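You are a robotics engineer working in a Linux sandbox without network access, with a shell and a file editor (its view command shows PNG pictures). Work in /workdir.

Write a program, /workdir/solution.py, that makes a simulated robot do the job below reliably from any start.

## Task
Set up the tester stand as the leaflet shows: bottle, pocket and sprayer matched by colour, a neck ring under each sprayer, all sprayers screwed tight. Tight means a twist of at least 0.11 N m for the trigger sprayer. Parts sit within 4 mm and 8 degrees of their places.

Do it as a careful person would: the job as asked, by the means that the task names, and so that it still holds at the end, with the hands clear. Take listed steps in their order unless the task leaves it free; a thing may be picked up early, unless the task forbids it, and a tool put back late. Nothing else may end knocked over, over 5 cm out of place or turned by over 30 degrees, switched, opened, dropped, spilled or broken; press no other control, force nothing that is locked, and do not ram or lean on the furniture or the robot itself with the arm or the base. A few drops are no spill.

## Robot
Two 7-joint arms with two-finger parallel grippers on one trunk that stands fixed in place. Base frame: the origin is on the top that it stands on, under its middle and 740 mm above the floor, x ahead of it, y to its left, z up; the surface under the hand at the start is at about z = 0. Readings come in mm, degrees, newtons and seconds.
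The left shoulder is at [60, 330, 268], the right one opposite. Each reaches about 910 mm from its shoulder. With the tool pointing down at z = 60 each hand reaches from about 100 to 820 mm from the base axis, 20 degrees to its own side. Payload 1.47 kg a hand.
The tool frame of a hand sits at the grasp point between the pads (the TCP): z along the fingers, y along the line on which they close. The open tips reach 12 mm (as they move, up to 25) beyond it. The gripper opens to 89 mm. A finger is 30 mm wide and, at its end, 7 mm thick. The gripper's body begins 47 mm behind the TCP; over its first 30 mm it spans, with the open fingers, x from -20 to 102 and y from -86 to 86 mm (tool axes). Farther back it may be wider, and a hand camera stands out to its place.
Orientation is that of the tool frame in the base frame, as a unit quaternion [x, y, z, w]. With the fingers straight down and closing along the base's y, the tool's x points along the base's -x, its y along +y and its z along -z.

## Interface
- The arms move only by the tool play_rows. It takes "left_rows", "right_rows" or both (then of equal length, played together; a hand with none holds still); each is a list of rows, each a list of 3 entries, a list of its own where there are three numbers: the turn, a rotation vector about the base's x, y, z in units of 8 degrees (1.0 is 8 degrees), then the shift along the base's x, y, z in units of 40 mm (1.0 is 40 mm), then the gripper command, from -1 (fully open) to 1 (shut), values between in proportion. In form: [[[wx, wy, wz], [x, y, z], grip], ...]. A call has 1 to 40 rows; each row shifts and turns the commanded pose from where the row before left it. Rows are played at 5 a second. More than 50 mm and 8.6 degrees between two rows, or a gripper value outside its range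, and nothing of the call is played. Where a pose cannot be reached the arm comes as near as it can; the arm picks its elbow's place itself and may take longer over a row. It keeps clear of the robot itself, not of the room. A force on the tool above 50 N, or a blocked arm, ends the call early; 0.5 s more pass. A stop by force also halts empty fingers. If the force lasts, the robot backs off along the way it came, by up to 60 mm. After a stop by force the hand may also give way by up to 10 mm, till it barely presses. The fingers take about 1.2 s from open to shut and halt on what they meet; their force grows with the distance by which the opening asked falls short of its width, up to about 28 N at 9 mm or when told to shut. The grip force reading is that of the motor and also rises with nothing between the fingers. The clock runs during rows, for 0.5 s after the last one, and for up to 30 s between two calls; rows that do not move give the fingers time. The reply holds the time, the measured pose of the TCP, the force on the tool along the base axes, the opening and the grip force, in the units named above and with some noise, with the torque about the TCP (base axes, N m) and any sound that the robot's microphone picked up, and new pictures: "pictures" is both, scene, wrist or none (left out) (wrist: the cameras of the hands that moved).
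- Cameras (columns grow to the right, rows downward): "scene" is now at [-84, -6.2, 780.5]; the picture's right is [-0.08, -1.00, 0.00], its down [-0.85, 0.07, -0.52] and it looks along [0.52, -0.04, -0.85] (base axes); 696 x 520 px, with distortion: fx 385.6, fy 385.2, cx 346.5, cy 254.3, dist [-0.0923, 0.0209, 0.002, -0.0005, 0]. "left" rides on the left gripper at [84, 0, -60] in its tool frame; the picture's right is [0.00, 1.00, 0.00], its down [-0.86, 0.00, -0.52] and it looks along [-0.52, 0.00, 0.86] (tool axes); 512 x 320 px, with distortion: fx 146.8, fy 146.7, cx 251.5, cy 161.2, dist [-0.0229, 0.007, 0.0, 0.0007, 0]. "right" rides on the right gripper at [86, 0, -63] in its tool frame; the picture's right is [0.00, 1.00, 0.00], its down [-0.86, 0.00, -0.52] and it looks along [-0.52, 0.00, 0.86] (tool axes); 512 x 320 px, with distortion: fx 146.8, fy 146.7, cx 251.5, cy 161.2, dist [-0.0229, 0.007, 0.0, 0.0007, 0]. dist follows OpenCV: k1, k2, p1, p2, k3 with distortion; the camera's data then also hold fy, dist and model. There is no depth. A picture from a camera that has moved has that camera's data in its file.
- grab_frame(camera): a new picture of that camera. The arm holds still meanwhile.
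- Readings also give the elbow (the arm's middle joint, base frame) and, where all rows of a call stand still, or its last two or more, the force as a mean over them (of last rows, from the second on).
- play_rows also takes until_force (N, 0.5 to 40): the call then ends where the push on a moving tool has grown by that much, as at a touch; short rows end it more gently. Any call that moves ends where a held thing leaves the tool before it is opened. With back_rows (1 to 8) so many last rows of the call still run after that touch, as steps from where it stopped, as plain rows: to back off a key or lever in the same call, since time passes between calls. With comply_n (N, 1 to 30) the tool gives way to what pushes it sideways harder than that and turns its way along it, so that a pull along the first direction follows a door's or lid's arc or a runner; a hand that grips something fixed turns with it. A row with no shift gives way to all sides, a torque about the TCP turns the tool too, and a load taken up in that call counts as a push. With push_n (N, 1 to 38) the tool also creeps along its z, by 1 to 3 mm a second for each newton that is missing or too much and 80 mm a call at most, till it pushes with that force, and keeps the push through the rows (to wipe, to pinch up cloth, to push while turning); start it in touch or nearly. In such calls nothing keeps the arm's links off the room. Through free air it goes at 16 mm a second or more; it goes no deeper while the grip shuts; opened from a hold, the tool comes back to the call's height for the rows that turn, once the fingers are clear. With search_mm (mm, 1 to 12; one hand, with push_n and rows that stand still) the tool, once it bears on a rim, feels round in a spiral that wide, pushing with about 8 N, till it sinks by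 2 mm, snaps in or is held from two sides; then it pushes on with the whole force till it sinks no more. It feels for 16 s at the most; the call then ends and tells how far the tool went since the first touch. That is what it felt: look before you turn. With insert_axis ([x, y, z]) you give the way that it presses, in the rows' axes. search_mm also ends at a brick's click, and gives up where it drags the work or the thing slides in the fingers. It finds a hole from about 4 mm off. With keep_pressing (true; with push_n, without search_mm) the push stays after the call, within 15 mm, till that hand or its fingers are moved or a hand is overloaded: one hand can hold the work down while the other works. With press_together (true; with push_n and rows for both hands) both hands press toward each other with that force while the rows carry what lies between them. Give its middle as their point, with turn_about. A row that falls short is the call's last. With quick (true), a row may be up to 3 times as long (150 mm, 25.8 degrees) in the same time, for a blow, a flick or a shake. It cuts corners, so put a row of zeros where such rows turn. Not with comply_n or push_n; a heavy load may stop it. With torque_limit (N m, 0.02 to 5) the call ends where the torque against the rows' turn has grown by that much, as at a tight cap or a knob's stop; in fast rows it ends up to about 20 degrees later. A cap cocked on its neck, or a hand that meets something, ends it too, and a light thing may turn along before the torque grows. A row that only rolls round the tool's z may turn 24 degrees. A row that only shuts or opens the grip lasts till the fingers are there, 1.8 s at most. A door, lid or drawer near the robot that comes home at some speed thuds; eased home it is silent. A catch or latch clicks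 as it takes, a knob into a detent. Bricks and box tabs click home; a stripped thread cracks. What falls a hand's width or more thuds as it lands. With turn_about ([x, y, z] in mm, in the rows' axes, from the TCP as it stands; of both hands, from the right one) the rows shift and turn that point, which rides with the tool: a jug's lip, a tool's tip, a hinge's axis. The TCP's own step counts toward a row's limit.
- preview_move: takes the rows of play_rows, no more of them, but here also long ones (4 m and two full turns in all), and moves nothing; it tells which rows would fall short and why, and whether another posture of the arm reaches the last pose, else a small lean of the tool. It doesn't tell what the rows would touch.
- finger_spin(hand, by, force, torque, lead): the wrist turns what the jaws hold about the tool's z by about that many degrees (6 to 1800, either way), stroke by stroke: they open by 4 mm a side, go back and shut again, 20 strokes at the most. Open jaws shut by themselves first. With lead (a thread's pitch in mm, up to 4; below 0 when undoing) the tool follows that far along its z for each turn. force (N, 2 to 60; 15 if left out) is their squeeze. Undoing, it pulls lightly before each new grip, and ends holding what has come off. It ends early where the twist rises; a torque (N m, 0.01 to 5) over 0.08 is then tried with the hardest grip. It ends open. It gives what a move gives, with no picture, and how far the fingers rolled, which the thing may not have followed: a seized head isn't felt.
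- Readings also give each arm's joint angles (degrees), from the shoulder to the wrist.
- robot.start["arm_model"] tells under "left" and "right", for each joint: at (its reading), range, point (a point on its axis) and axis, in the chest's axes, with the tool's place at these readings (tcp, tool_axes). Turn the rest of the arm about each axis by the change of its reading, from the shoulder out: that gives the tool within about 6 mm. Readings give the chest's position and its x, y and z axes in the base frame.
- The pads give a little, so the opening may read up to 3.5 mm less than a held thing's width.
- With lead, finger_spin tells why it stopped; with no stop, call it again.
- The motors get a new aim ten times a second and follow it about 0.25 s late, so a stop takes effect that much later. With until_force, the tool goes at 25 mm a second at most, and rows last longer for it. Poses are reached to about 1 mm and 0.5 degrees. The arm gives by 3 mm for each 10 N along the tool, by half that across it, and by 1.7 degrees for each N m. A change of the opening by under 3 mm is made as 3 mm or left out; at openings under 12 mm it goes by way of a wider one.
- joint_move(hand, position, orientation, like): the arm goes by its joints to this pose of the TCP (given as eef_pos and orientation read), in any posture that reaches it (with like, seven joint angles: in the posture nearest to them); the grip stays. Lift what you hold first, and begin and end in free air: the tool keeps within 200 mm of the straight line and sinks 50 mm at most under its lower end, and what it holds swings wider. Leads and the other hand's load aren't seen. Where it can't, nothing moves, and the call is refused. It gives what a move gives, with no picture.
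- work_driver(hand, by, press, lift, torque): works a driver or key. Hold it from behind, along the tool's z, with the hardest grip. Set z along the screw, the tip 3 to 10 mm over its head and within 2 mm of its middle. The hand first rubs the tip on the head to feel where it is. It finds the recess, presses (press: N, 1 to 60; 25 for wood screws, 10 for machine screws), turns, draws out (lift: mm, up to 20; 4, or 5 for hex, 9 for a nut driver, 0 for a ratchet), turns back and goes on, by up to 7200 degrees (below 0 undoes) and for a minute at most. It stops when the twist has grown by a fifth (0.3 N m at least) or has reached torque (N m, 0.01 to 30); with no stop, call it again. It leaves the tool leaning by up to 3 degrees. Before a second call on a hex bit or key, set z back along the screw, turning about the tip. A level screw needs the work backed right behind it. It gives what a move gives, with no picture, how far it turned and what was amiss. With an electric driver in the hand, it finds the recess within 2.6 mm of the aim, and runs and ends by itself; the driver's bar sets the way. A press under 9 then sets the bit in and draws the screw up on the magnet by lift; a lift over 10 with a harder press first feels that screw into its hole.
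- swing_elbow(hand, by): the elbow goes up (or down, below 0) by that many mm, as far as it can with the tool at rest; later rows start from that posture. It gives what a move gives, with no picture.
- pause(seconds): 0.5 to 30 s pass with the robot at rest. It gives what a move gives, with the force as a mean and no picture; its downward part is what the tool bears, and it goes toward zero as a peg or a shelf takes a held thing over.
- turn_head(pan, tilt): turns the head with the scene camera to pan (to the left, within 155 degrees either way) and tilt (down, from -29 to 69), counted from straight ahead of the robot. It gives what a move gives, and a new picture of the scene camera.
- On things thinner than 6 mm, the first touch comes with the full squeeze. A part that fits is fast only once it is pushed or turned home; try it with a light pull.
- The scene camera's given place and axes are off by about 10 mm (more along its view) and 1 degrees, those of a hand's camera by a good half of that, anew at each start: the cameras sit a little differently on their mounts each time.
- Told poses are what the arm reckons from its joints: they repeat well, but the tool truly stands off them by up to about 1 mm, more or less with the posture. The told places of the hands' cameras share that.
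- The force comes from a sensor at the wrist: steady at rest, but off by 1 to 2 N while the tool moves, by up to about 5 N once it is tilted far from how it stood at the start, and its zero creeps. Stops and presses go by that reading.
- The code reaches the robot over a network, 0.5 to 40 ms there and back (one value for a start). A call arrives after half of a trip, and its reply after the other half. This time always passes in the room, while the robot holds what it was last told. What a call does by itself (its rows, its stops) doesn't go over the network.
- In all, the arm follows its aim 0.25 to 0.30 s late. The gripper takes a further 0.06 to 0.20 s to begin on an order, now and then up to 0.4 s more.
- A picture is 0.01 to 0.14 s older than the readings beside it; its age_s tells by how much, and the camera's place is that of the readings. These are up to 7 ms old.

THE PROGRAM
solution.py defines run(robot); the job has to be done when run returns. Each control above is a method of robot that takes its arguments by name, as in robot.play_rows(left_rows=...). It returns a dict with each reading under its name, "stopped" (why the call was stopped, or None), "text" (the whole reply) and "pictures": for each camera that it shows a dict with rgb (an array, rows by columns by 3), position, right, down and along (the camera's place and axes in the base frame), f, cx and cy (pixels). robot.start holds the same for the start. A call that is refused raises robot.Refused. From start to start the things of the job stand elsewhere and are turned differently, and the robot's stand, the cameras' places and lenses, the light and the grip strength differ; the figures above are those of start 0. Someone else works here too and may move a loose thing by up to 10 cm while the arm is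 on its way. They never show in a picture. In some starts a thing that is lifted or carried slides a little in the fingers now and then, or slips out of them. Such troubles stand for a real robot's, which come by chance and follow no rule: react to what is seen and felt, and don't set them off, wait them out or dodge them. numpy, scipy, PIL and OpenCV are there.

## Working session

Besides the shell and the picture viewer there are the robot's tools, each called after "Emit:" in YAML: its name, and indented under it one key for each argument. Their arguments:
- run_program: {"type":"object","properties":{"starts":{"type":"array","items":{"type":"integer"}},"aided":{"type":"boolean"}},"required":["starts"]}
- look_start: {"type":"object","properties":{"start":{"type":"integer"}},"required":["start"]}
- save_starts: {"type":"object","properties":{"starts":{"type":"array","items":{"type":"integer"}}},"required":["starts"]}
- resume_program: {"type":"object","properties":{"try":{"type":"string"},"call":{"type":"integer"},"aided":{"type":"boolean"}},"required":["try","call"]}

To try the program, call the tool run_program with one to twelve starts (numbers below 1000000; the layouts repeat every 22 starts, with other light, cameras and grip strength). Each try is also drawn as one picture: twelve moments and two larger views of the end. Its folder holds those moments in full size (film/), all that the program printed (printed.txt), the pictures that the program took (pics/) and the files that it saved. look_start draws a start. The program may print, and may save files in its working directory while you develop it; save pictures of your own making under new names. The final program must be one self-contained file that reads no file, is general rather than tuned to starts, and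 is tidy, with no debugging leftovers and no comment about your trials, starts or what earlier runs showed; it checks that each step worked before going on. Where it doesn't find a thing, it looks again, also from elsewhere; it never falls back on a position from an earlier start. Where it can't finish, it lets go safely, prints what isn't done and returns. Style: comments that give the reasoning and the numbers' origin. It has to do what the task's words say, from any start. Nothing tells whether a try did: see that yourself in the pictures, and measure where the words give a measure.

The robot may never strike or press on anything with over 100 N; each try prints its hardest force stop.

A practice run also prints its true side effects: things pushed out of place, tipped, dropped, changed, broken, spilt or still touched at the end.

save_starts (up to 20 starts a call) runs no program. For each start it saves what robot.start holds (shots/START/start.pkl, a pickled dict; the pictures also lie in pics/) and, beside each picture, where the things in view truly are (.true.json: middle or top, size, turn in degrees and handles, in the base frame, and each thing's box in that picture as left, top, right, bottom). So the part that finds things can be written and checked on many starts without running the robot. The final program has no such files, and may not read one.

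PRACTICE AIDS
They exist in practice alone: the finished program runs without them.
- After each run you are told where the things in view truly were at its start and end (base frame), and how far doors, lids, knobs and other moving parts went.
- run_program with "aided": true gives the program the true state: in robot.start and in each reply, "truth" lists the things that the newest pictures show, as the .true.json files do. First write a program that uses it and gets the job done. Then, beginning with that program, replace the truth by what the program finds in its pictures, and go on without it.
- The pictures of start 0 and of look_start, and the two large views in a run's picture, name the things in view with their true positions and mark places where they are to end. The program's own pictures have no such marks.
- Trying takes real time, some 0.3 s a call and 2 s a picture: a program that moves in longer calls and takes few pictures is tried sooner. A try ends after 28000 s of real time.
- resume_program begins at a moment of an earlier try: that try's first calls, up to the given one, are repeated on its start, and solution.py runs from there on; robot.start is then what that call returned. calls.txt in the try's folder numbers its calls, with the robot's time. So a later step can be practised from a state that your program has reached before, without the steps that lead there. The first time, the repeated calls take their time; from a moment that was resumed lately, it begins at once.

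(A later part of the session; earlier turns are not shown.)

```bash
cd /workdir/dev; cat s2_shapes.py; cat s3_view.py
```

```text
from s1_geom import *  #DEV

# ---------------------------------------------------------------- the things
# Sizes are measured from close pictures. Each thing's frame is the one it has on the finished
# stand, whose x runs from the front row to the back row.

SEATS = {'white': (-58, -58, 8), 'red': (-58, 58, 8), 'green': (58, -58, 38), 'blue': (58, 58, 38)}
POCKET_DEPTH, SOCKET_FLOOR, SOCKET_DEPTH = 33.7, 8.0, 36.6
SHOULDER, MOUTH = 126.0, 159.5      # heights on a bottle
TUBE, HEAD_TOP = 108.0, 54.0        # below and above the rim of a sprayer's collar
POST_LENGTH, SIGN_DEPTH = 250.0, 22.0
RACK_TOP, RACK_HOLES = 122.5, (-90, -30, 30, 90)


def pocket(a, b, depth, seat):
    """Walls 3.6 mm thick round an opening of a by b, bevelled inward at the top."""
    return hollow(oblong(a, b, 0), oblong(a + 7.2, b + 7.2, 0), oblong(a + 7.6, b + 7.6, depth),
                  oblong(a, b, depth - 3)) + seat


def stand_shape():
    return Shape(('slate', block(195, 230, 0, 8)), ('slate', block(70, 208, 8, 38, 58.7)),
                 ('steel', pocket(17.4, 17.4, SOCKET_DEPTH, (0, 0, SOCKET_FLOOR))),
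                 *((colour, pocket(45.6, 65.9, POCKET_DEPTH, seat)) for colour, seat in SEATS.items()))


def rack_shape():
    parts = [('steel', block(40, 250, 110.5, RACK_TOP))]
    for y in (-118, 118):
        parts += [('steel', block(40, 13, 4, 110.5, 0, y)), ('steel', block(70, 22, 0, 4, 0, y))]
    parts += [('dark', rod(9.7, RACK_TOP - 1, RACK_TOP + 0.1, 3) + (0, y, 0)) for y in RACK_HOLES]
    return Shape(*parts)


def leaflet_shape():
    """A board that leans back by 29 degrees, with the dark view from above at its lower right."""
    return Shape(('dark', moved(turn(Y, 29), block(4, 91, 26, 106, 0, -151))),
                 ('paper', moved(turn(Y, 29), block(3, 420, 0, 303))))


def bottle_shape(colour):
    body = solid(rounded(39, 60.5, 10, 0), rounded(42, 63.4, 11, 3), rounded(42, 63.4, 11, 95), circle(42, SHOULDER))
    neck = solid(circle(24, SHOULDER), circle(24, MOUTH), circle(18, MOUTH))
    return Shape((colour, body), ([colour] * 3 + ['dark'], neck), ('print', block(43, 39, 52, 91)))


def ring_shape():
    return Shape(('yellow', hollow(circle(33, 0), circle(40.7, 0), circle(34.5, 18), circle(26.3, 18))))


def sprayer_shape(colour):
    head = [(-33.5, 36.6), (-14.6, 29.5), (19.2, 27.7), (29.7, 31.7), (27.6, 43.5), (14.1, HEAD_TOP), (-34, HEAD_TOP)]
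    trigger = [(-28.7, 31), (-32, 8.8), (-40.1, -8.6), (-38, -9.8), (-27.9, 8.4), (-21, 31)]
    return Shape((colour, slab(head, 25.2)), (colour, rod(31.5, 0.5, 16.5)), ('white', rod(18, 16.5, 28, 3)),
                 ('white', rod(4.2, -TUBE, 0.5, 2)), ('white', slab(trigger, 10.5)),
                 ('white', block(12.4, 15.5, 38.2, 52.8, -40.2)))


def post_shape():
    return Shape(('post', block(16, 16, -POST_LENGTH / 2, POST_LENGTH / 2)))


def sign_shape():
    return Shape(('red', block(4.6, 130, 25, 89)), ('red', block(24.7, 24.7, 0, 25)))
from s1_geom import *  #DEV

# ---------------------------------------------------------------- pictures

def features(colours):
    """Chromaticity, which shading leaves alone, and a little brightness for the grey things."""
    total = colours.sum(-1, keepdims=True)
    return np.concatenate([(colours - total / 3) / (total + 0.25), 0.06 * total], -1)


EXPECTED = features(np.array(list(LOOKS.values())))


class Camera:
    """Holds what a camera's told pose is off by, as a pose in the camera's own frame."""

    def __init__(self):
        self.error = np.eye(4)


class View:
    """One picture, with the parts of the robot that were about when it was taken."""

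    def __init__(self, picture, camera, robot_parts):
        axes = np.array([picture['right'], picture['down'], picture['along']], float).T
        self.told = shift(*picture['position'])
        self.told[:3, :3] = Rotation.from_matrix(axes).as_matrix()
        self.camera, self.robot_parts = camera, robot_parts
        self.lens = np.array([[picture['f'], 0, picture['cx']], [0, picture['fy'], picture['cy']], [0, 0, 1.0]])
        self.distortion = np.array(picture['dist'], float)
        self.size = np.array(picture['rgb'].shape[1::-1])
        self.mask = self.masked_at = None
        rgb = picture['rgb'].astype(np.float32)
        self.image = rgb / self.table_colour(rgb)

    @property
    def pose(self):
        return self.told @ self.camera.error

    @property
    def eye(self):
        return self.pose[:3, 3]

    def project(self, points):
        pose = self.pose
        local = (np.asarray(points, float) - pose[:3, 3]) @ pose[:3, :3]
        # Points behind the lens are pushed far out of the picture.
        x, y = (np.where(local[..., 2] > 1, np.clip(local[..., k] / np.maximum(local[..., 2], 1), -3, 3), 3)
                for k in (0, 1))
        k1, k2, p1, p2, k3 = self.distortion
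        r = x * x + y * y
        gain = 1 + r * (k1 + r * (k2 + r * k3))
        bent = np.stack([x * gain + 2 * p1 * x * y + p2 * (r + 2 * x * x),
                         y * gain + p1 * (r + 2 * y * y) + 2 * p2 * x * y], -1)
        return bent * self.lens.diagonal()[:2] + self.lens[:2, 2]

    def rays(self, pixels):
        flat = cv2.undistortPoints(np.asarray(pixels, float).reshape(-1, 1, 2), self.lens, self.distortion)
        return unit(np.c_[flat[:, 0], np.ones(len(flat))] @ self.pose[:3, :3].T)

    def covered(self, things):
        """Where these things are in the picture, with a rim of 2 px; worked out at every third pixel."""
        columns, rows = (np.arange(1, size + 1, 3) for size in self.size)
        rays = self.rays(np.stack(np.meshgrid(columns, rows), -1))
        hit = np.isfinite(cast(self.eye, rays, things)[0]).reshape(len(rows), -1).astype(np.uint8)
        hit = cv2.dilate(np.kron(hit, np.ones((3, 3), np.uint8)), np.ones((5, 5), np.uint8))
        return hit[:self.size[1], :self.size[0]] > 0

    def robot_mask(self):
        """Where the robot is in the picture; worked out anew when the camera has been corrected by much."""
        if self.masked_at is None or np.abs(self.camera.error - self.masked_at).max() > 0.7:
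            self.masked_at, self.mask = self.camera.error, self.covered(self.robot_parts)
        return self.mask

    def unblocked(self, pixels, border=4):
        """Which pixels lie in the picture and off the robot."""
        u, v = np.moveaxis(np.clip(np.round(pixels), 0, self.size - 1).astype(int), -1, 0)
        return np.all((pixels >= border) & (pixels <= self.size - 1 - border), -1) & ~self.robot_mask()[v, u]

    def table_colour(self, rgb):
        """The table fills most of the work area and is brighter than most of what lies on it."""
        grid = np.stack(np.meshgrid(np.arange(0, 620, 10.0), np.arange(-600, 700, 10.0), [0.0]), -1).reshape(-1, 3)
        pixels = self.project(grid)
        u, v = pixels[self.unblocked(pixels)].astype(int).T
        colours = rgb[v, u] if len(u) > 200 else rgb.reshape(-1, 3)
        low, high = np.percentile(colours.sum(1), (45, 85))
        return np.median(colours[(colours.sum(1) >= low) & (colours.sum(1) <= high)], 0)

    def outline(self, thing, others):
        """Visible points on the thing's edges where two materials meet, about 2 px apart.

        Gives the points, their pixels, the edges' normals there and the colour step expected along those.
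        """
        shape, eye = thing.shape, self.eye
        front = ((moved(inverse(thing.pose), eye) - shape.centres) * shape.normals).sum(1) > 0
        a, b = front[shape.edges[:, 2]], front[shape.edges[:, 3]]
        edges = shape.edges[(a != b) | (a & b & shape.creased)]
        start, end = (moved(thing.pose, shape.corners[edges[:, k]]) for k in (0, 1))
        length = np.minimum(np.linalg.norm(self.project(start) - self.project(end), axis=1), 200)
        total = np.cumsum(length)
        along = np.arange(1.0, total[-1] if len(total) else 0, 2.0)
        edge = np.searchsorted(total, along)
        points = end[edge] + (start[edge] - end[edge]) * ((total[edge] - along) / length[edge])[:, None]
        keep = self.unblocked(self.project(points))
        points, edge = points[keep], edge[keep]
        distance = np.linalg.norm(points - eye, axis=1)
        ray, direction = unit(points - eye), unit(end[edge] - start[edge])
        aside = unit(np.cross(ray, direction)) / self.lens[0, 0]
        depth, material = cast(eye, unit(np.vstack([ray, ray - aside, ray + aside])), [thing, *others])
        material = material.reshape(3, -1)
        keep = ((depth[:len(ray)] > distance - 1.5) & (material[1] != material[2])
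                & np.all(material[1:] < MATERIAL['print'], 0))
        pixels = self.project(points)
        tangent = unit(self.project(points + 0.1 * direction) - pixels)
        normal = np.c_[-tangent[:, 1], tangent[:, 0]]
        normal *= np.sign(((self.project(points + aside * distance[:, None]) - pixels) * normal).sum(1))[:, None]
        return points[keep], pixels[keep], normal[keep], (EXPECTED[material[2]] - EXPECTED[material[1]])[keep]

    def find_edges(self, pixels, normal, expected, reach):
        """Along each normal, the offset of the likeliest edge within reach, and how much it is worth (0..1)."""
        offsets = np.arange(-reach - 1.5, reach + 1.6, 0.25)
        line = pixels[:, None] + normal[:, None] * offsets[:, None]
        profile = 0
        for step in (-1, 0, 1):
            spots = (line + step * normal[:, None, ::-1] * (1, -1)).astype(np.float32)
            profile += cv2.remap(self.image, spots, None, cv2.INTER_CUBIC, borderMode=cv2.BORDER_REPLICATE) / 3
        profile = np.maximum(profile, 0)
        slope = np.linalg.norm(profile[:, 8:-4] - profile[:, 4:-8], axis=2)
        change = features(profile[:, 12:]) - features(profile[:, :-12])
        agreement = np.clip((unit(change) * unit(expected)[:, None]).sum(2), 0, 1) ** 2
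        # Pale things are lighter or darker than the table as the light falls, so any step will do.
        agreement[np.linalg.norm(expected, axis=1) < 0.04] = 0.7
        offsets = offsets[6:-6]
        peak = np.zeros(slope.shape, bool)
        peak[:, 1:-1] = (slope[:, 1:-1] >= slope[:, :-2]) & (slope[:, 1:-1] > slope[:, 2:])
        score = peak * np.sqrt(slope) * agreement * np.exp(-(offsets / reach) ** 2)
        row, best = np.arange(len(score)), np.clip(score.argmax(1), 1, len(offsets) - 2)
        before, top, after = (slope[row, best + k] for k in (-1, 0, 1))
        fine = np.clip(0.5 * (before - after) / np.minimum(before - 2 * top + after, -1e-6), -1, 1)
        # Grain alone makes slopes of up to about 0.03 of the table's brightness.
        worth = np.clip((top - 0.03) / 0.07, 0, 1) * np.minimum(agreement[row, best] / 0.6, 1)
        return offsets[best] + 0.25 * fine, worth * (score[row, best] > 0)


# How far a fit may move a thing: (mm along, degrees about) the axes of the frame that it is given in.
STANDING = (30, 30, 1e-3, 1e-3, 1e-3, 20)
LYING = (30, 30, 1.5, 3, 3, 20)
FIXED = (1e-3,) * 6
CAMERA_PLAY = (10, 10, 10, 1, 1, 1)
# Neighbouring edge points share their errors, so each counts as if it were this uncertain (px).
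EDGE_NOISE = 1.5


def fit(views, things, others, play, reaches=(4, 3, 2, 1.5), frame=None, cameras=()):
    """Moves things, and the cameras named, till the outlines lie on the edges in the pictures.

    The play is counted in frame, or else about each thing's middle. Each round looks for edges within
    one of reaches (px).
    """
    spread = np.concatenate([play] * len(things) + [CAMERA_PLAY] * len(cameras))
    moved_by, stiffness = np.zeros(len(spread)), np.diag(spread ** -2.0)
    for reach in reaches:
        frames = [shift(*thing.middle()) if frame is None else frame for thing in things]
        rates, offsets, worths = [np.zeros((0, len(spread)))], [[]], [[]]
        for view, (index, thing) in itertools.product(views, enumerate(things)):
            points, pixels, normal, expected = view.outline(thing, [*things[:index], *things[index + 1:], *others])
            if len(points) == 0:
                continue
            offset, worth = view.find_edges(pixels, normal, expected, reach)
            slope = np.stack([((view.project(points + 0.1 * axis) - pixels) * normal).sum(1) / 0.1
                              for axis in (X, Y, Z)], 1)
            rate = np.zeros((len(points), len(spread) // 6, 6))
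            rate[:, index] = motion_rates(slope, points, frames[index])
            if view.camera in cameras:
                rate[:, len(things) + cameras.index(view.camera)] = -motion_rates(slope, points, view.pose)
            rates.append(rate.reshape(len(points), -1))
            offsets.append(offset)
            worths.append(worth)
        rates, offsets, worths = np.vstack(rates), np.concatenate(offsets), np.concatenate(worths)
        step = np.zeros(len(spread))
        for softness in (1.0, 0.6, 0.4, 0.3, 0.3):     # edges that disagree with the rest lose their weight
            weight = worths / (1 + ((offsets - rates @ step) / (softness * reach)) ** 2) / EDGE_NOISE ** 2
            known = (rates.T * weight) @ rates + stiffness
            step = np.linalg.solve(known, (rates.T * weight) @ offsets - stiffness @ moved_by)
        moved_by += step
        step = step.reshape(-1, 6)
        for thing, axes, part in zip(things, frames, step):
            thing.pose = axes @ twist(part) @ inverse(axes) @ thing.pose
        for camera, part in zip(cameras, step[len(things):]):
            camera.error = camera.error @ twist(part)


def motion_rates(slope, points, frame):
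    """How fast edges move in the picture as their points shift along and turn about the frame's axes."""
    return np.c_[slope @ frame[:3, :3], np.radians(np.cross(points - frame[:3, 3], slope) @ frame[:3, :3])]


def match(views, thing, others):
    """What share of the thing's visible outline lies on edges of the right colours, and how long it is (points)."""
    good = [[]]
    for view in views:
        _, pixels, normal, expected = view.outline(thing, others)
        if len(pixels):
            offset, worth = view.find_edges(pixels, normal, expected, 2)
            good.append(worth * np.exp(-(offset / 1.2) ** 2))
    good = np.concatenate(good)
    return float(good.sum()) / (len(good) + 10), len(good)
```

```bash
cd /workdir/dev; cat s4_arm.py; cat s5_motion.py; cat s6_search.py
```

```text
from s1_geom import *  #DEV

# ---------------------------------------------------------------- the robot's build

WIDE = 88.8             # the gripper's full opening
LENS = np.array([85.0, 0.0, -61.0])     # the hand camera's place and line of sight in the tool frame
SIGHT = unit([-0.52, 0.0, 0.86])

# Balls that enclose the right arm (the left is its mirror image): the last joint that moves each, its
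# middle with all joints at zero and counted from the arm's foot, and its radius. They are sized on the
# arm's outline in the pictures. The lower arm and the hand can swing against the column.
COLUMN = ([(0, (0, 0, 0), 70)] + [(0, (0, 0, z), 55) for z in (55, 100, 145)] + [(0, (0, 20, 200), 60)]
          + [(0, (0, y, 268), 62) for y in (0, 60)] + [(1, (0, y, 335), 58) for y in (0, 50)])
UPPER_ARM = ([(1, (0, 0, z), 56) for z in (390, 440)] + [(2, (15, y, 495), 58) for y in (-25, 25)]
             + [(2, (52, y, 560), 62) for y in (-55, 0, 55)] + [(3, (5, y, 625), 58) for y in (-30, 30)])
LOWER_ARM = ([(3, (-25, 0, z), 52) for z in (685, 735, 785)]
             + [(4, (-25, y, z), 52) for y in (-35, 35) for z in (845, 902)]
             + [(5, (-65, 0, 902), 52), (5, (-101, 0, 902), 52), (5, (-101, 0, 950), 50), (6, (-101, 0, 995), 48)])
BALLS = COLUMN + UPPER_ARM + LOWER_ARM
MAST = Thing('mast', Shape(('robot', rod(110, 0, 130)), ('robot', block(130, 70, 130, 560, -20)),
                           ('robot', block(150, 130, 560, 860, -75))), shift())


def tip_depth(opening):
    """How far the fingertips stand beyond the TCP: they swing on links 55 mm long."""
    return math.sqrt(55 ** 2 - (opening / 2 - 8.9) ** 2) - 30


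@functools.lru_cache(None)
def hand_shape(opening):
    """The gripper at a whole number of mm of opening, with its camera and the camera's bracket."""
    tip, pad = tip_depth(opening), opening / 2
    parts = [solid(rounded(76, 84, 36, -150, 2), rounded(70, 108, 26, -95, 2), rounded(42, 90, 12, -47, 2))]
    for side in (1, -1):
        parts.append(solid(*(oblong(a, outer - inner, tip - back, 0, side * (pad + (inner + outer) / 2))
                             for a, inner, outer, back in ((34, 30 - pad, 42, 84), (34, 6, 42, 62), (34, 0, 26, 42),
                                                           (30, 0, 12, 34), (30, 0, 11, 9), (28, 0, 7, 0)))))
    parts += [block(36, 36, -82, -44, 86), slab([(30, -150), (55, -150), (100, -82), (75, -82)], 20)]
    return Shape(*(('robot', rings) for rings in parts))


@functools.lru_cache(None)
def ball_shape(radius):
    return Shape(('robot', ball(radius)))


class Arm:
    """Kinematics from the robot's own arm model."""

    def __init__(self, hand, start):
        model, chest = start['arm_model'][hand], np.array(start['chest position'])
        self.hand, self.side = hand, 1 if hand == 'left' else -1
        self.reference, self.limits = np.array(model['at']), np.array(model['range'])
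        self.points, self.axes = model['point'] + chest, unit(model['axis'])
        self.foot = self.points[0] * (1, 1, 0)
        self.tcp = shift(*(model['tcp'] + chest)) @ turn(Rotation.from_matrix(
            np.transpose(model['tool_axes'])).as_rotvec(degrees=True))
        zero = inverse(self.links(np.zeros(7)))
        self.carrier = np.array([link for link, _, _ in BALLS])
        self.middles = np.array([moved(zero[link], self.foot + (x, -self.side * y, z)) for link, (x, y, z), _ in BALLS])
        self.radii = np.array([radius for _, _, radius in BALLS], float)
        # Parked, the arm points outward with its hand 400 mm up and its last joint in mid range.
        self.parked = np.array([-80.0, -12.0, 0.0, 97.0, 0.0, 95.0, 0.0])

    def links(self, joints):
        """How each link has moved from the posture in which the model was given."""
        steps = np.tile(np.eye(4), (7, 1, 1))
        steps[:, :3, :3] = Rotation.from_rotvec(self.axes * np.radians(joints - self.reference)[:, None]).as_matrix()
        steps[:, :3, 3] = self.points - np.einsum('nij,nj->ni', steps[:, :3, :3], self.points)
        return np.array(list(itertools.accumulate(steps, np.matmul)))

    def tool(self, joints):
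        return self.links(joints)[6] @ self.tcp

    def balls(self, joints):
        links = self.links(joints)[self.carrier]
        return np.einsum('nij,nj->ni', links[:, :3, :3], self.middles) + links[:, :3, 3]

    def solve(self, joints, pose, free=np.ones(7), rounds=6):
        """Joints near these that reach pose, or None. Like the robot in its rows, it moves the joints least."""
        for _ in range(rounds):
            links = self.links(joints)
            tool = links[6] @ self.tcp
            spin = pose[:3, :3] @ tool[:3, :3].T
            # 200 mm count as much as one radian.
            error = np.r_[(pose[:3, 3] - tool[:3, 3]) / 200, (spin - spin.T)[(2, 0, 1), (1, 2, 0)] / 2]
            if error @ error < 1e-5 and np.trace(spin) > 2:
                # Keep 5 degrees from the limits, and the elbow well short of straight (23 degrees).
                usable = np.all(np.abs(joints - self.limits.mean(1)) < np.ptp(self.limits, axis=1) / 2 - 5)
                return joints if usable and joints[3] > 38 else None
            axes = np.einsum('nij,nj->ni', links[:, :3, :3], self.axes)
            points = np.einsum('nij,nj->ni', links[:, :3, :3], self.points) + links[:, :3, 3]
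            rates = np.c_[np.cross(axes, tool[:3, 3] - points) / 200, axes] * free[:, None]
            change = np.degrees(rates @ np.linalg.solve(rates.T @ rates + 1e-4 * np.eye(6), error))
            joints = wrap(joints + change * min(1, 25 / max(np.abs(change).max(), 1e-9)))
        return None

    def to_wrist(self, pose):
        """From the shoulder, 268 mm up, to the wrist, 247 mm behind the TCP."""
        return moved(pose, (0, 0, -247)) - self.foot - 268 * Z

    def drawn_in(self, pose):
        """The pose shifted level toward the shoulder, as far as is needed to reach it with ease."""
        x, y, z = self.to_wrist(pose)
        excess = math.hypot(x, y) - math.sqrt(max(700 ** 2 - z ** 2, 0))
        return shift(*unit((-x, -y, 0)) * max(excess, 0)) @ pose

    def posture(self, pose):
        """The joints that reach pose with the elbow straight up, or None."""
        x, y, z = self.to_wrist(pose)
        if math.hypot(x, y, z) > 730:
            return None
        joints = np.array([math.degrees(math.atan2(y, x)) * self.axes[0, 2], 10, 0, 100, 0, 70, 0])
        joints[6] = heading(inverse(self.tool(joints)) @ pose) * -self.side
        return self.solve(joints, pose, np.array([1, 1, 0, 1, 1, 1, 1]), 25)

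    def track(self, joints, poses):
        """The postures that follow poses from joints on, or None."""
        postures = [joints]
        for pose in poses:
            postures.append(self.solve(postures[-1], pose))
            if postures[-1] is None:
                return None
        return postures

    def parts(self, joints, tool, opening):
        """The arm and its hand as things."""
        return [Thing('hand', hand_shape(round(opening)), tool),
                *(Thing('arm', ball_shape(radius), shift(*middle))
                  for middle, radius in zip(self.balls(joints), self.radii))]
from s3_view import *  #DEV
from s4_arm import *  #DEV

# ---------------------------------------------------------------- planning and making moves

WALL = 740.0        # nothing of the robot goes farther ahead: the wall stands behind the table
OVERHEAD = 185.0    # on longer ways all stays above a standing bottle, wherever one may have been put
SWING_STEP = np.array([3, 3, 3, 3, 6, 6, 12])     # degrees of each joint that move the hand some 25 mm
Way = collections.namedtuple('Way', 'rise swings goal joints')


def leg(start, goal, stride=34.0):
    """One tool pose a row, straight from start (left out) to goal, easing in and out."""
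    way, swing = (goal - start)[:3, 3], rotvec(inverse(start) @ goal)
    # A row may turn 8.6 degrees and go 50 mm.
    count = math.ceil(max(np.linalg.norm(way) / stride, np.linalg.norm(swing) / 7.5)) + 2
    speed = np.minimum(np.minimum(np.arange(count) + 1, count - np.arange(count)), 3)
    return [shift(*way * part) @ start @ turn(swing, part) for part in np.cumsum(speed) / speed.sum()]


def raised(pose, height):
    return shift(z=height) @ pose


class Space:
    """The room that one arm has among things that stand still. A load's pose is in the tool frame."""

    def __init__(self, arm, things):
        self.arm, self.tree = arm, cKDTree(np.vstack([thing.points() for thing in things]))

    def gap(self, points, radii=0.0, enough=30.0):
        return np.min(self.tree.query(points, distance_upper_bound=enough + np.max(radii))[0] - radii)

    def fits(self, pose, opening, margin, load=None, table=True):
        """Whether the hand and its load keep margin from all things, and stay off the table and the wall."""
        points = moved(pose, carried_points(opening, load, 4.0 if margin < 8 else 10.0))
        inside = points[:, 2].min() > 1 and points[:, 0].max() < WALL
        return (inside or not table) and self.gap(points, enough=margin) >= margin

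    def admits(self, postures, opening, margin, load=None):
        """Whether the whole arm is clear of all things and of itself in these postures."""
        arm, column, lower = self.arm, slice(len(COLUMN)), slice(-len(LOWER_ARM), None)
        for posture in postures[::-1]:
            balls, radii, pose = arm.balls(posture), arm.radii, arm.tool(posture)
            hand = moved(pose, carried_points(opening, load, 10.0))
            near = np.vstack([np.c_[hand, np.full(len(hand), 3.0)], np.c_[balls[lower], radii[lower]]])
            to_column = cdist(near[:, :3], balls[column]) - near[:, 3:] - radii[column]
            if (to_column.min() < 0 or np.min(balls[lower, 2] - radii[lower]) < 10
                    or np.max(balls[:, 0] + radii) > WALL + 40
                    or self.gap(balls[column.stop:], radii[column.stop:]) < 10
                    or not self.fits(pose, opening, margin, load)):
                return False
        return True

    def follow(self, joints, poses, opening, margin, load=None):
        """The joints after rows through poses, or None where the arm falls short or comes too near."""
        postures = self.arm.track(joints, poses)
        return postures[-1] if postures and self.admits(postures[1:], opening, margin, load) else None

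    def route(self, joints, goal, opening, load=None):
        """A way to goal: straight if it is near, else rows up, a swing of the joints and rows down. Or None."""
        arm, start = self.arm, self.arm.tool(joints)
        if apart(start, goal) < 130 and np.linalg.norm(rotvec(inverse(start) @ goal)) < 40:
            after = self.follow(joints, leg(start, goal), opening, 3, load)
            if after is not None:
                return Way(np.eye(4), [], goal, after)
        if arm.posture(goal) is None or not self.fits(goal, opening, 3, load):
            return None
        points = carried_points(opening, load, 10.0)
        hang = max(-(points @ pose[2, :3]).min() for pose in (start, goal))
        for height in OVERHEAD + hang + np.array([0, 40, 80, 120, 170]):
            first, last = (pose if pose[2, 3] >= height else arm.drawn_in(raised(pose, height - pose[2, 3]))
                           for pose in (start, goal))
            over = arm.posture(last)
            if over is None or not (self.fits(first, opening, 15, load) and self.fits(last, opening, 15, load)):
                continue
            after = self.follow(over, leg(last, goal), opening, 3, load)
            high = None if after is None else self.follow(joints, leg(start, first), opening, 1, load)
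            if high is None:
                return None
            if self.admits(np.linspace(high, over, 2 + int(np.abs((over - high) / SWING_STEP).max())), opening, 15, load):
                # In swings of 70 degrees at most, joint_move has no cause to leave the way that was checked.
                count = math.ceil(np.abs(over - high)[:6].max() / 70 + 1e-6)
                return Way(first @ inverse(start), np.linspace(high, over, count + 1)[1:], goal, after)
        return None


def carried_points(opening, load, pitch):
    hand = hand_shape(round(opening)).cloud(pitch)[0]
    return hand if load is None else np.vstack([hand, load.points(pitch)])


class Robot:
    """The robot's controls, in poses and millimetres."""

    def __init__(self, controls):
        self.controls, self.reading = controls, controls.start
        self.arms = {hand: Arm(hand, controls.start) for hand in HANDS}
        self.cameras = {name: Camera() for name in ('scene', *HANDS)}
        self.asked = {hand: self.opening(hand) for hand in HANDS}

    def call(self, control, **arguments):
        try:
            reply = getattr(self.controls, control)(**arguments)
        except self.controls.Refused as refusal:
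            raise Trouble(f'{control} was refused: {refusal}') from None
        if 'left_eef_pos' in reply:
            self.reading = reply
        DEBUG.truth = reply.get('truth', DEBUG.truth)  #DEV
        return reply

    def pose(self, hand):
        turned = Rotation.from_quat(self.reading[f'{hand}_orientation']).as_rotvec(degrees=True)
        return shift(*self.reading[f'{hand}_eef_pos']) @ turn(turned)

    def joints(self, hand):
        return np.array(self.reading[f'{hand}_joint angles'])

    def opening(self, hand):
        return self.reading[f'{hand}_grip_width']

    def force(self, hand):
        return np.array(self.reading[f'{hand}_ft_force'])

    def torque(self, hand):
        return np.array(self.reading[f'{hand}_torque'])

    def parts(self, *hands):
        return [MAST] + [part for hand in hands
                         for part in self.arms[hand].parts(self.joints(hand), self.pose(hand), self.opening(hand))]

    def view(self, camera):
        picture = self.call('grab_frame', camera=camera)['pictures'][camera]
        DEBUG.snap(camera, picture, self.reading)  #DEV
        return View(picture, self.cameras[camera], self.parts(*HANDS))

    def play(self, hand, poses, rest=2, **options):
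        """Goes through poses, one a row, and rests. Tells why it was stopped, if it was."""
        grip = float(np.clip(1 - 2 * self.asked[hand] / WIDE, -1, 1))
        poses = [self.pose(hand), *poses]
        rows = [[(rotvec(b @ inverse(a)) / 8).tolist(), ((b - a)[:3, 3] / 40).tolist(), grip]
                for a, b in itertools.pairwise(poses + poses[-1:] * rest)]
        for first in range(0, len(rows), 40):
            stopped = self.call('play_rows', **{f'{hand}_rows': rows[first:first + 40]}, **options)['stopped']
            if stopped:
                return stopped
        return None

    def go(self, hand, goal, exact=False):
        """Goes straight through free air. With exact, what the arm lags behind is made good."""
        stopped = self.play(hand, leg(self.pose(hand), goal))
        if not stopped and exact and 0.3 < apart(self.pose(hand), goal) < 8:
            stopped = self.play(hand, [goal])
        if stopped or apart(self.pose(hand), goal) > 8:
            raise Trouble(f'the {hand} hand did not arrive: {stopped or "it fell short"}')

    def travel(self, hand, way, exact=False):
        if way.rise[2, 3] > 1:
            self.go(hand, way.rise @ self.pose(hand))
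        for posture in way.swings:
            pose = self.arms[hand].tool(posture)
            stopped = self.call('joint_move', hand=hand, position=pose[:3, 3].tolist(), like=posture.tolist(),
                                orientation=Rotation.from_matrix(pose[:3, :3]).as_quat().tolist())['stopped']
            if stopped:
                raise Trouble(f'the {hand} arm was stopped: {stopped}')
        if exact or apart(self.pose(hand), way.goal) > 3 or not len(way.swings):
            self.go(hand, way.goal, exact)

    def open_to(self, hand, opening):
        self.asked[hand] = opening
        self.play(hand, [], rest=3)


def viewpoint(target, distance, azimuth, pitch):
    """The tool pose whose camera looks at target along azimuth, pitch degrees below the level."""
    tool = turn(Z, azimuth) @ turn(Y, pitch - math.degrees(math.asin(SIGHT[2]))) @ DOWN
    return at(target - tool[:3, :3] @ (LENS + distance * SIGHT), tool)
from s2_shapes import *  #DEV
from s5_motion import *  #DEV

# ---------------------------------------------------------------- searching the table

TABLE = ((-100, 720), (-800, 850))      # where things may be: from and to, in x and in y


def ramp(value, zero, one):
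    return np.clip((value - zero) / (one - zero), 0, 1)


def likeness(image, material):
    """How much each pixel looks like the material, from 0 to 1."""
    image = cv2.GaussianBlur(image, (0, 0), 0.7)
    bright, chroma = image.mean(2), features(image)[..., :3]
    strength, tint = np.linalg.norm(chroma, axis=2), chroma[..., 2] - chroma[..., 0]
    if material in ('white', 'steel'):      # as bright as the beige table, but bluer by about 0.03
        return ramp(tint, 0.008, 0.02) * ramp(strength, 0.09, 0.05) * ramp(bright, 0.45, 0.6)
    if material == 'slate':
        return ramp(tint, 0.01, 0.03) * ramp(strength, 0.15, 0.1) * ramp(bright, 0.75, 0.6)
    if material == 'dark':
        return ramp(bright, 0.6, 0.45) * ramp(strength, 0.2, 0.1)
    if material == 'post':
        around = cv2.medianBlur(np.clip(bright * 160, 1, 255).astype(np.uint8), 41) / 160
        return ramp(bright / around, 0.92, 0.8) * ramp(strength, 0.06, 0.03)
    if material == 'paper':     # print shows as fine detail all over
        detail = np.abs(bright - cv2.GaussianBlur(bright, (0, 0), 2)) > 0.03
        return ramp(cv2.GaussianBlur(detail.astype(np.float32), (0, 0), 5), 0.1, 0.3)
    expected = EXPECTED[MATERIAL[material], :3]
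    along = chroma @ unit(expected)
    return ramp(along / np.linalg.norm(expected), 0.2, 0.45) * ramp(along / (strength + 1e-6), 0.85, 0.93)


def on_plane(view, picture, corner, pitch, cells):
    """An undistorted picture laid out on a level grid that begins at corner; its rows go along x."""
    to_camera = view.lens @ inverse(view.pose)[:3] @ np.c_[np.r_[Y * pitch, 0], np.r_[X * pitch, 0], np.r_[corner, 1]]
    laid = cv2.warpPerspective(picture, to_camera, cells[::-1], flags=cv2.INTER_LINEAR | cv2.WARP_INVERSE_MAP)
    ahead = np.add.outer(to_camera[2, 1] * np.arange(cells[0]), to_camera[2, 0] * np.arange(cells[1]))
    return laid * (ahead + to_camera[2, 2] > 0)[..., None]


def template(shape, rest, pitch):
    """Points just inside a material count for the thing; points round it, as seen from above, count against.

    Gives (material, points, weight). Each material that is more than a speck has the same say.
    """
    points, normals, materials = shape.cloud(4.0)
    names = [name for name in LOOKS if name != 'print' and np.mean(materials == MATERIAL[name]) > 0.035]
    random, groups = np.random.default_rng(0), []
    for name in names:
        inside = random.permutation(moved(rest, points - normals)[materials == MATERIAL[name]])
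        outside = inside + 3 * pitch * unit(random.normal(size=inside.shape) * (1, 1, 0))
        outside = outside[cKDTree(inside[:, :2]).query(outside[:, :2])[0] > 1.8 * pitch]
        groups += [(name, some[:160], sign / len(some[:160])) for some, sign in ((inside, 1), (outside, -1))]
    return groups


def scan(views, thing, rests, others, area, count=5):
    """The likeliest few poses of a thing that lies in one of the ways of rests, best first.

    The colour of each point over the table is averaged over all views in which neither the robot nor
    another known thing covers it. The thing's template is then slid and turned through that volume.
    """
    radius = thing.shape.radius
    pitch = 4.0 if radius < 140 else 8.0
    rim, (low, high) = math.ceil(radius / pitch) + 5, np.transpose(area)
    nx, ny = np.ceil((high - low) / pitch).astype(int) + 1
    free = [~view.covered(others) & ~view.robot_mask() for view in views]

    @functools.cache
    def pictures(material):
        return [cv2.undistort(np.dstack([likeness(view.image, material) * mask, mask]).astype(np.float32),
                              view.lens, view.distortion) for view, mask in zip(views, free)]

    @functools.cache
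    def layer(material, level):
        corner = np.r_[low - rim * pitch, (level + 0.5) * 2 * pitch]
        total = sum(on_plane(view, picture, corner, pitch, (nx + 2 * rim, ny + 2 * rim))
                    for view, picture in zip(views, pictures(material)))
        return total[..., 0] / (total[..., 1] + 0.3)

    found = []
    for up, period in rests:
        rest = resting(thing.shape, up)
        groups = template(thing.shape, rest, pitch)
        for yaw in np.arange(0, period, min(math.degrees(2 * pitch / radius), 10)):
            score = np.zeros((nx, ny), np.float32)
            for material, points, weight in groups:
                points = moved(turn(Z, yaw), points) / pitch
                cells = np.c_[np.round(points[:, :2]) + rim, points[:, 2] // 2].astype(int)
                score += weight * sum(layer(material, level)[i:i + nx, j:j + ny] for i, j, level in cells)
            best = np.unravel_index(score.argmax(), score.shape)
            found.append((float(score[best]), shift(*(low + pitch * np.array(best))) @ turn(Z, yaw) @ rest))
    distinct = []
    for _, pose in sorted(found, key=lambda entry: -entry[0]):
        if len(distinct) < count and all(offset(thing, pose, other) > 10 for other in distinct):
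            distinct.append(pose)
    return distinct


def offset(thing, one, two):
    """How far the thing's surface in one pose strays from its surface in the other."""
    points = thing.shape.cloud(10.0)[0]
    return cKDTree(moved(one, points)).query(moved(two, points))[0].max()


def resting(shape, up):
    """The pose in which a shape lies on the table, over the origin, with that direction of its own up."""
    pose = turn(Rotation.align_vectors([Z], [up])[0].as_rotvec(degrees=True))
    return shift(*-moved(pose, shape.middle)[:2], -moved(pose, shape.corners)[:, 2].min()) @ pose
```

```bash
cd /workdir/dev; cat s7_bench.py
```

```text
from s6_search import *  #DEV

# ---------------------------------------------------------------- what the robot knows of the table

# How each kind can lie: which direction of its own is up, and after how much yaw it looks the same again.
USUAL_RESTS = {'stand': [(Z, 360)], 'leaflet': [(Z, 360)], 'rack': [(Z, 180)], 'bottle': [(Z, 180)],
               'ring': [(Z, 1)], 'sprayer': [((0, 1, -0.04), 360), ((0, -1, -0.04), 360)],
               'post': [(X, 180)], 'sign': [(Z, 180)]}
FALLEN_RESTS = {'bottle': [(X, 360), (Y, 360)], 'ring': [(-Z, 1), ((1, 0, -0.17), 360)],
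                'sign': [((1, 0, -0.16), 360)]}
# A thing that is there has over half of its outline on edges; a wrong guess has up to about 0.4.
THERE, GONE = 0.45, 0.3
# The pads fix a held thing along their closing line; it can slide across them and swing between them.
IN_HAND = (2, 0.7, 2, 1, 2, 2)
SLIDES = [np.zeros(6)] + [np.eye(6)[axis] * amount for axis, amounts in (
    (2, (6, 12)), (4, (8, -8, 18, -18, 30, -30)), (0, (6, -6)), (3, (12, -12)), (5, (12, -12))) for amount in amounts]
# High views for the left hand, mirrored for the right: the spot from the stand's middle, azimuth and pitch.
SURVEY = (((0, 330), -90, 80), ((-40, 200), 180, 80), ((-20, 330), 90, 75), ((0, 0), 90, 70), ((0, 0), -90, 70))


def other(hand):
    return HANDS[1 - HANDS.index(hand)]


def play_of(thing):
    return STANDING if lean(thing.pose) < 1 or thing.kind == 'post' else LYING


def around(point, reach):
    return tuple((max(low, middle - reach), min(high, middle + reach)) for middle, (low, high) in zip(point, TABLE))


class Bench:
    """The things as last seen, the looking that finds them and the moves that keep clear of them."""

    def __init__(self, robot):
        self.robot = robot
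        self.stand, self.rack = Thing('stand', stand_shape()), Thing('rack', rack_shape())
        self.leaflet = Thing('leaflet', leaflet_shape())
        self.bottles = {colour: Thing('bottle', bottle_shape(colour), colour=colour) for colour in COLOURS}
        self.sprayers = {colour: Thing('sprayer', sprayer_shape(colour), colour=colour) for colour in COLOURS}
        self.rings = [Thing('ring', ring_shape()) for _ in COLOURS]
        self.post, self.sign = Thing('post', post_shape()), Thing('sign', sign_shape())
        # In the order of the search: what is found is masked, so the large and the coloured come first.
        self.things = [self.stand, self.leaflet, self.rack, *reversed(self.bottles.values()), *self.rings,
                       self.post, *reversed(self.sprayers.values()), self.sign]
        self.fixed = {self.stand, self.rack, self.leaflet}      # with what has been put in its place
        self.grips = {}         # for each hand that holds something: the thing and its pose in the tool frame
        self.last_seen = {}

    def known(self, *without):
        for hand, (thing, grip) in self.grips.items():
            thing.pose = self.robot.pose(hand) @ grip
        return [thing for thing in self.things if thing.pose is not None and thing not in without]

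    def forget(self, thing):
        self.last_seen[thing], thing.pose = thing.middle(), None
        self.fixed.discard(thing)

    def hands_for(self, point):
        return sorted(HANDS, key=lambda hand: np.linalg.norm(self.robot.arms[hand].foot - point))

    # ------------------------------------------------------------ moving

    def load(self, hand):
        return self.grips[hand][0].put(self.grips[hand][1]) if hand in self.grips else None

    def parked_parts(self, hand):
        arm = self.robot.arms[hand]
        return [MAST, *arm.parts(arm.parked, arm.tool(arm.parked), WIDE)]

    def space(self, hand, *without, arm_parts=None):
        """The room for a hand. The other arm counts as parked unless it holds something."""
        if arm_parts is None:
            arm_parts = self.robot.parts(other(hand)) if other(hand) in self.grips else self.parked_parts(other(hand))
        return Space(self.robot.arms[hand], self.known(*without, *self.grips.get(hand, ())[:1]) + arm_parts)

    def route(self, hand, goal, space=None):
        space = space or self.space(hand)
        return space.route(self.robot.joints(hand), goal, self.robot.opening(hand), self.load(hand))

    def park(self, hand):
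        arm = self.robot.arms[hand]
        if apart(self.robot.pose(hand), arm.tool(arm.parked)) > 20:
            way = self.route(hand, arm.tool(arm.parked), self.space(hand, arm_parts=self.robot.parts(other(hand))))
            if way is None:
                raise Trouble(f'the {hand} arm has no free way aside')
            self.robot.travel(hand, way)

    def travel(self, hand, way, exact=False):
        if way is None:
            raise Trouble(f'the {hand} hand has no free way to where it is needed')
        if other(hand) not in self.grips:
            self.park(other(hand))
        self.robot.travel(hand, way, exact)

    def view_from(self, hand, spot, distance, azimuth, pitch, floor=OVERHEAD):
        """A picture from about there, with all of the hand above floor; None if the arm cannot get there."""
        space, inward = self.space(hand), unit((self.robot.arms[hand].foot - spot) * (1, 1, 0))
        for nearer, swung in ((0, 0), (0, 25), (0, -25), (70, 0), (-70, 0), (140, 0), (140, 30), (140, -30)):
            pose = viewpoint(spot + nearer * inward, distance, azimuth + swung, pitch)
            pose = raised(pose, max(floor - moved(pose, carried_points(WIDE, None, 10.0))[:, 2].min(), 0))
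            way = self.route(hand, pose, space)
            if way:
                self.travel(hand, way)
                return [self.robot.view(hand)]
        return []

    # ------------------------------------------------------------ finding

    def settle(self, thing, pose, views):
        """The thing fitted from pose on to the six views that show most of it, and how well it matches."""
        guess, others = thing.put(pose), self.known(thing)
        views = sorted(views, key=lambda view: -len(view.outline(guess, others)[0]))[:6]
        fit(views, [guess], others, play_of(guess), (5, 4, 3, 2, 1.5))
        # Two things cannot be in one place.
        shared = np.mean(Space(None, others + [MAST]).tree.query(guess.points(), distance_upper_bound=2)[0] < 2)
        return guess.pose, match(views, guess, others)[0] * (shared < 0.15)

    def choose(self, thing, guesses, views):
        """Gives the thing the best of these poses, if the views bear it out."""
        results = [self.settle(thing, guess, views) for guess in guesses]
        pose, quality = max(results, key=lambda result: result[1])
        DEBUG.log('find', thing.name, thing.put(pose).middle(), f'lean {lean(pose):.0f}', np.array([q for _, q in results]), DEBUG.off(self.robot, thing.put(pose)))  #DEV
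        # Much of the rack may be under sprayers that are not yet known.
        thing.pose = pose if quality > (GONE if thing is self.rack else THERE) else None

    def find(self, views, area=TABLE, fallen=False):
        """Searches the views for the things that are missing."""
        for thing in self.things:
            if thing.kind == 'sprayer' and self.rack.pose is not None and thing is self.sprayers[COLOURS[-1]]:
                self.find_racked(views)
            if thing.pose is None:
                rests = USUAL_RESTS[thing.kind] + FALLEN_RESTS.get(thing.kind, []) * fallen
                # The scan tells the leaflet's yaw poorly, so more of its guesses are tried.
                count = 24 if thing is self.leaflet else 5
                self.choose(thing, scan(views, thing, rests, self.known(), area, count), views)

    def find_racked(self, views):
        holes = [self.rack.pose @ shift(0, y, RACK_TOP) @ turn(Z, yaw) for y in RACK_HOLES for yaw in (0, 180)]
        for sprayer in reversed(self.sprayers.values()):
            if sprayer.pose is None:
                self.choose(sprayer, holes, views)

    def calibrate(self, views, reaches):
        """The stand has sharp edges and a known size, so views of it from several sides tell the cameras' errors."""
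        cameras = list({view.camera: None for view in views})
        fit(views, [self.stand], self.known(self.stand), STANDING, reaches, cameras=cameras)

    def survey(self):
        """Looks the table over from above, corrects the cameras and finds what it can."""
        robot = self.robot
        for hand in HANDS:      # over the leaflet, 265 mm tall, which has not been found yet
            robot.asked[hand] = WIDE
            robot.go(hand, raised(robot.pose(hand), max(380 - robot.pose(hand)[2, 3], 0)))
        for hand in HANDS:
            self.park(hand)
        scene = robot.view('scene')
        rough = scan([scene], self.stand, USUAL_RESTS['stand'], [], TABLE, 1)[0]
        views = [view for hand in HANDS for (x, y), azimuth, pitch in SURVEY for view in self.view_from(
            hand, rough[:3, 3] + (x, y * robot.arms[hand].side, 0), 430, azimuth * robot.arms[hand].side, pitch, 320)]
        self.stand.pose = scan(views, self.stand, USUAL_RESTS['stand'], [], TABLE, 1)[0]
        self.calibrate(views, (10, 8, 6, 4, 3, 2, 1.5))
        if match(views, self.stand, [])[0] < THERE:
            raise Trouble('the stand was not found')
        # The head camera saw the stand at rough; it is turned and shifted so as to see it where it is.
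        scene.camera.error = inverse(scene.told) @ self.stand.pose @ inverse(rough) @ scene.told
        fit([scene], [self.stand], [], FIXED, (8, 6, 4, 3, 2, 1.5), cameras=[scene.camera])
        self.find(views + [scene])
        # Only near views tell a camera's shift from its tilt.
        for hand in reversed(HANDS):
            for azimuth, pitch in ((180, 60), (0, 75)):
                views += self.view_from(hand, self.stand.pose[:3, 3], 230, azimuth, pitch,
                                        90 if len(self.known()) == len(self.things) else OVERHEAD)
        self.calibrate(views, (4, 3, 2, 1.5))
        fit([scene], [self.stand], [], FIXED, cameras=[scene.camera])
        for thing in self.known(self.stand):
            thing.pose = self.settle(thing, thing.pose, views + [scene])[0]
        DEBUG.log('stand', self.stand.pose[:3, 3], heading(self.stand.pose), *[np.r_[c.error[:3, 3], rotvec(c.error) * 10] for c in robot.cameras.values()])  #DEV

    def seek(self, thing):
        """Looks for a missing thing from three sides: where it last was, under the rack, then all over."""
        spots = [self.last_seen[thing]] if thing in self.last_seen else []
        spots += [self.rack.middle()] if self.rack.pose is not None else []
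        for spot in spots + [np.array([330.0, y, 0]) for y in (0, -300, 300, -560, 600)]:
            spot, views = np.r_[np.clip(spot[0], 150, 560), spot[1], 20], []
            if thing.pose is None:
                hand = self.hands_for(spot)[0]
                for azimuth in (70, 180, -70):
                    views += self.view_from(hand, spot, 320, azimuth, 60)
            if views:
                self.find(views, around(spot, 350), fallen=True)
        if thing.pose is None:
            raise Trouble(f'the {thing.name} was not found')

    def refresh(self, view, target):
        """Brings the loose things in a new picture up to date; tells whether all were where they had been."""
        lost = []
        for thing in self.known(*self.fixed, *(held for held, _ in self.grips.values())):
            seen, others = thing.put(thing.pose), self.known(thing)
            if thing is target or match([view], thing, others)[1] > 80:
                fit([view], [seen], others, np.minimum(play_of(thing), (5, 5, 0.7, 1.5, 1.5, 5)), (5, 4, 3, 2, 1.5))
                quality = match([view], seen, others)[0]
                DEBUG.log('  see', thing.name, seen.middle() - thing.middle(), quality, DEBUG.off(self.robot, seen)) if thing is target or quality < 0.4 else 0  #DEV
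                if quality < (THERE if thing is target else GONE):
                    lost.append(thing)
                elif thing is target:
                    thing.pose = seen.pose
        for thing in lost:
            self.forget(thing)
        if lost:
            self.find([view], around(target.middle() if target.pose is not None else self.last_seen[target], 250))
        return not lost

    def measure(self, hand, views):
        """Finds how the held thing sits in the fingers, where it may have slid or swung; tells whether it was seen."""
        thing, grip = self.grips[hand]
        tool, others, results = self.robot.pose(hand), self.known(thing), []
        for slide in SLIDES:
            seen = thing.put(tool @ twist(slide) @ grip)
            fit(views, [seen], others, IN_HAND, (6, 4, 3, 2, 1.5), frame=tool @ shift(z=10))
            results.append((match(views, seen, others)[0], seen.pose))
            if results[-1][0] > 0.62:
                break
        quality, pose = max(results, key=lambda result: result[0])
        DEBUG.log('  held', thing.name, (inverse(tool) @ pose)[:3, 3] - grip[:3, 3], rotvec(inverse(tool) @ pose @ inverse(grip)), quality, len(results), DEBUG.off(self.robot, thing.put(pose)))  #DEV
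        if quality > GONE:
            self.grips[hand] = thing, inverse(tool) @ pose
        return quality > GONE
```

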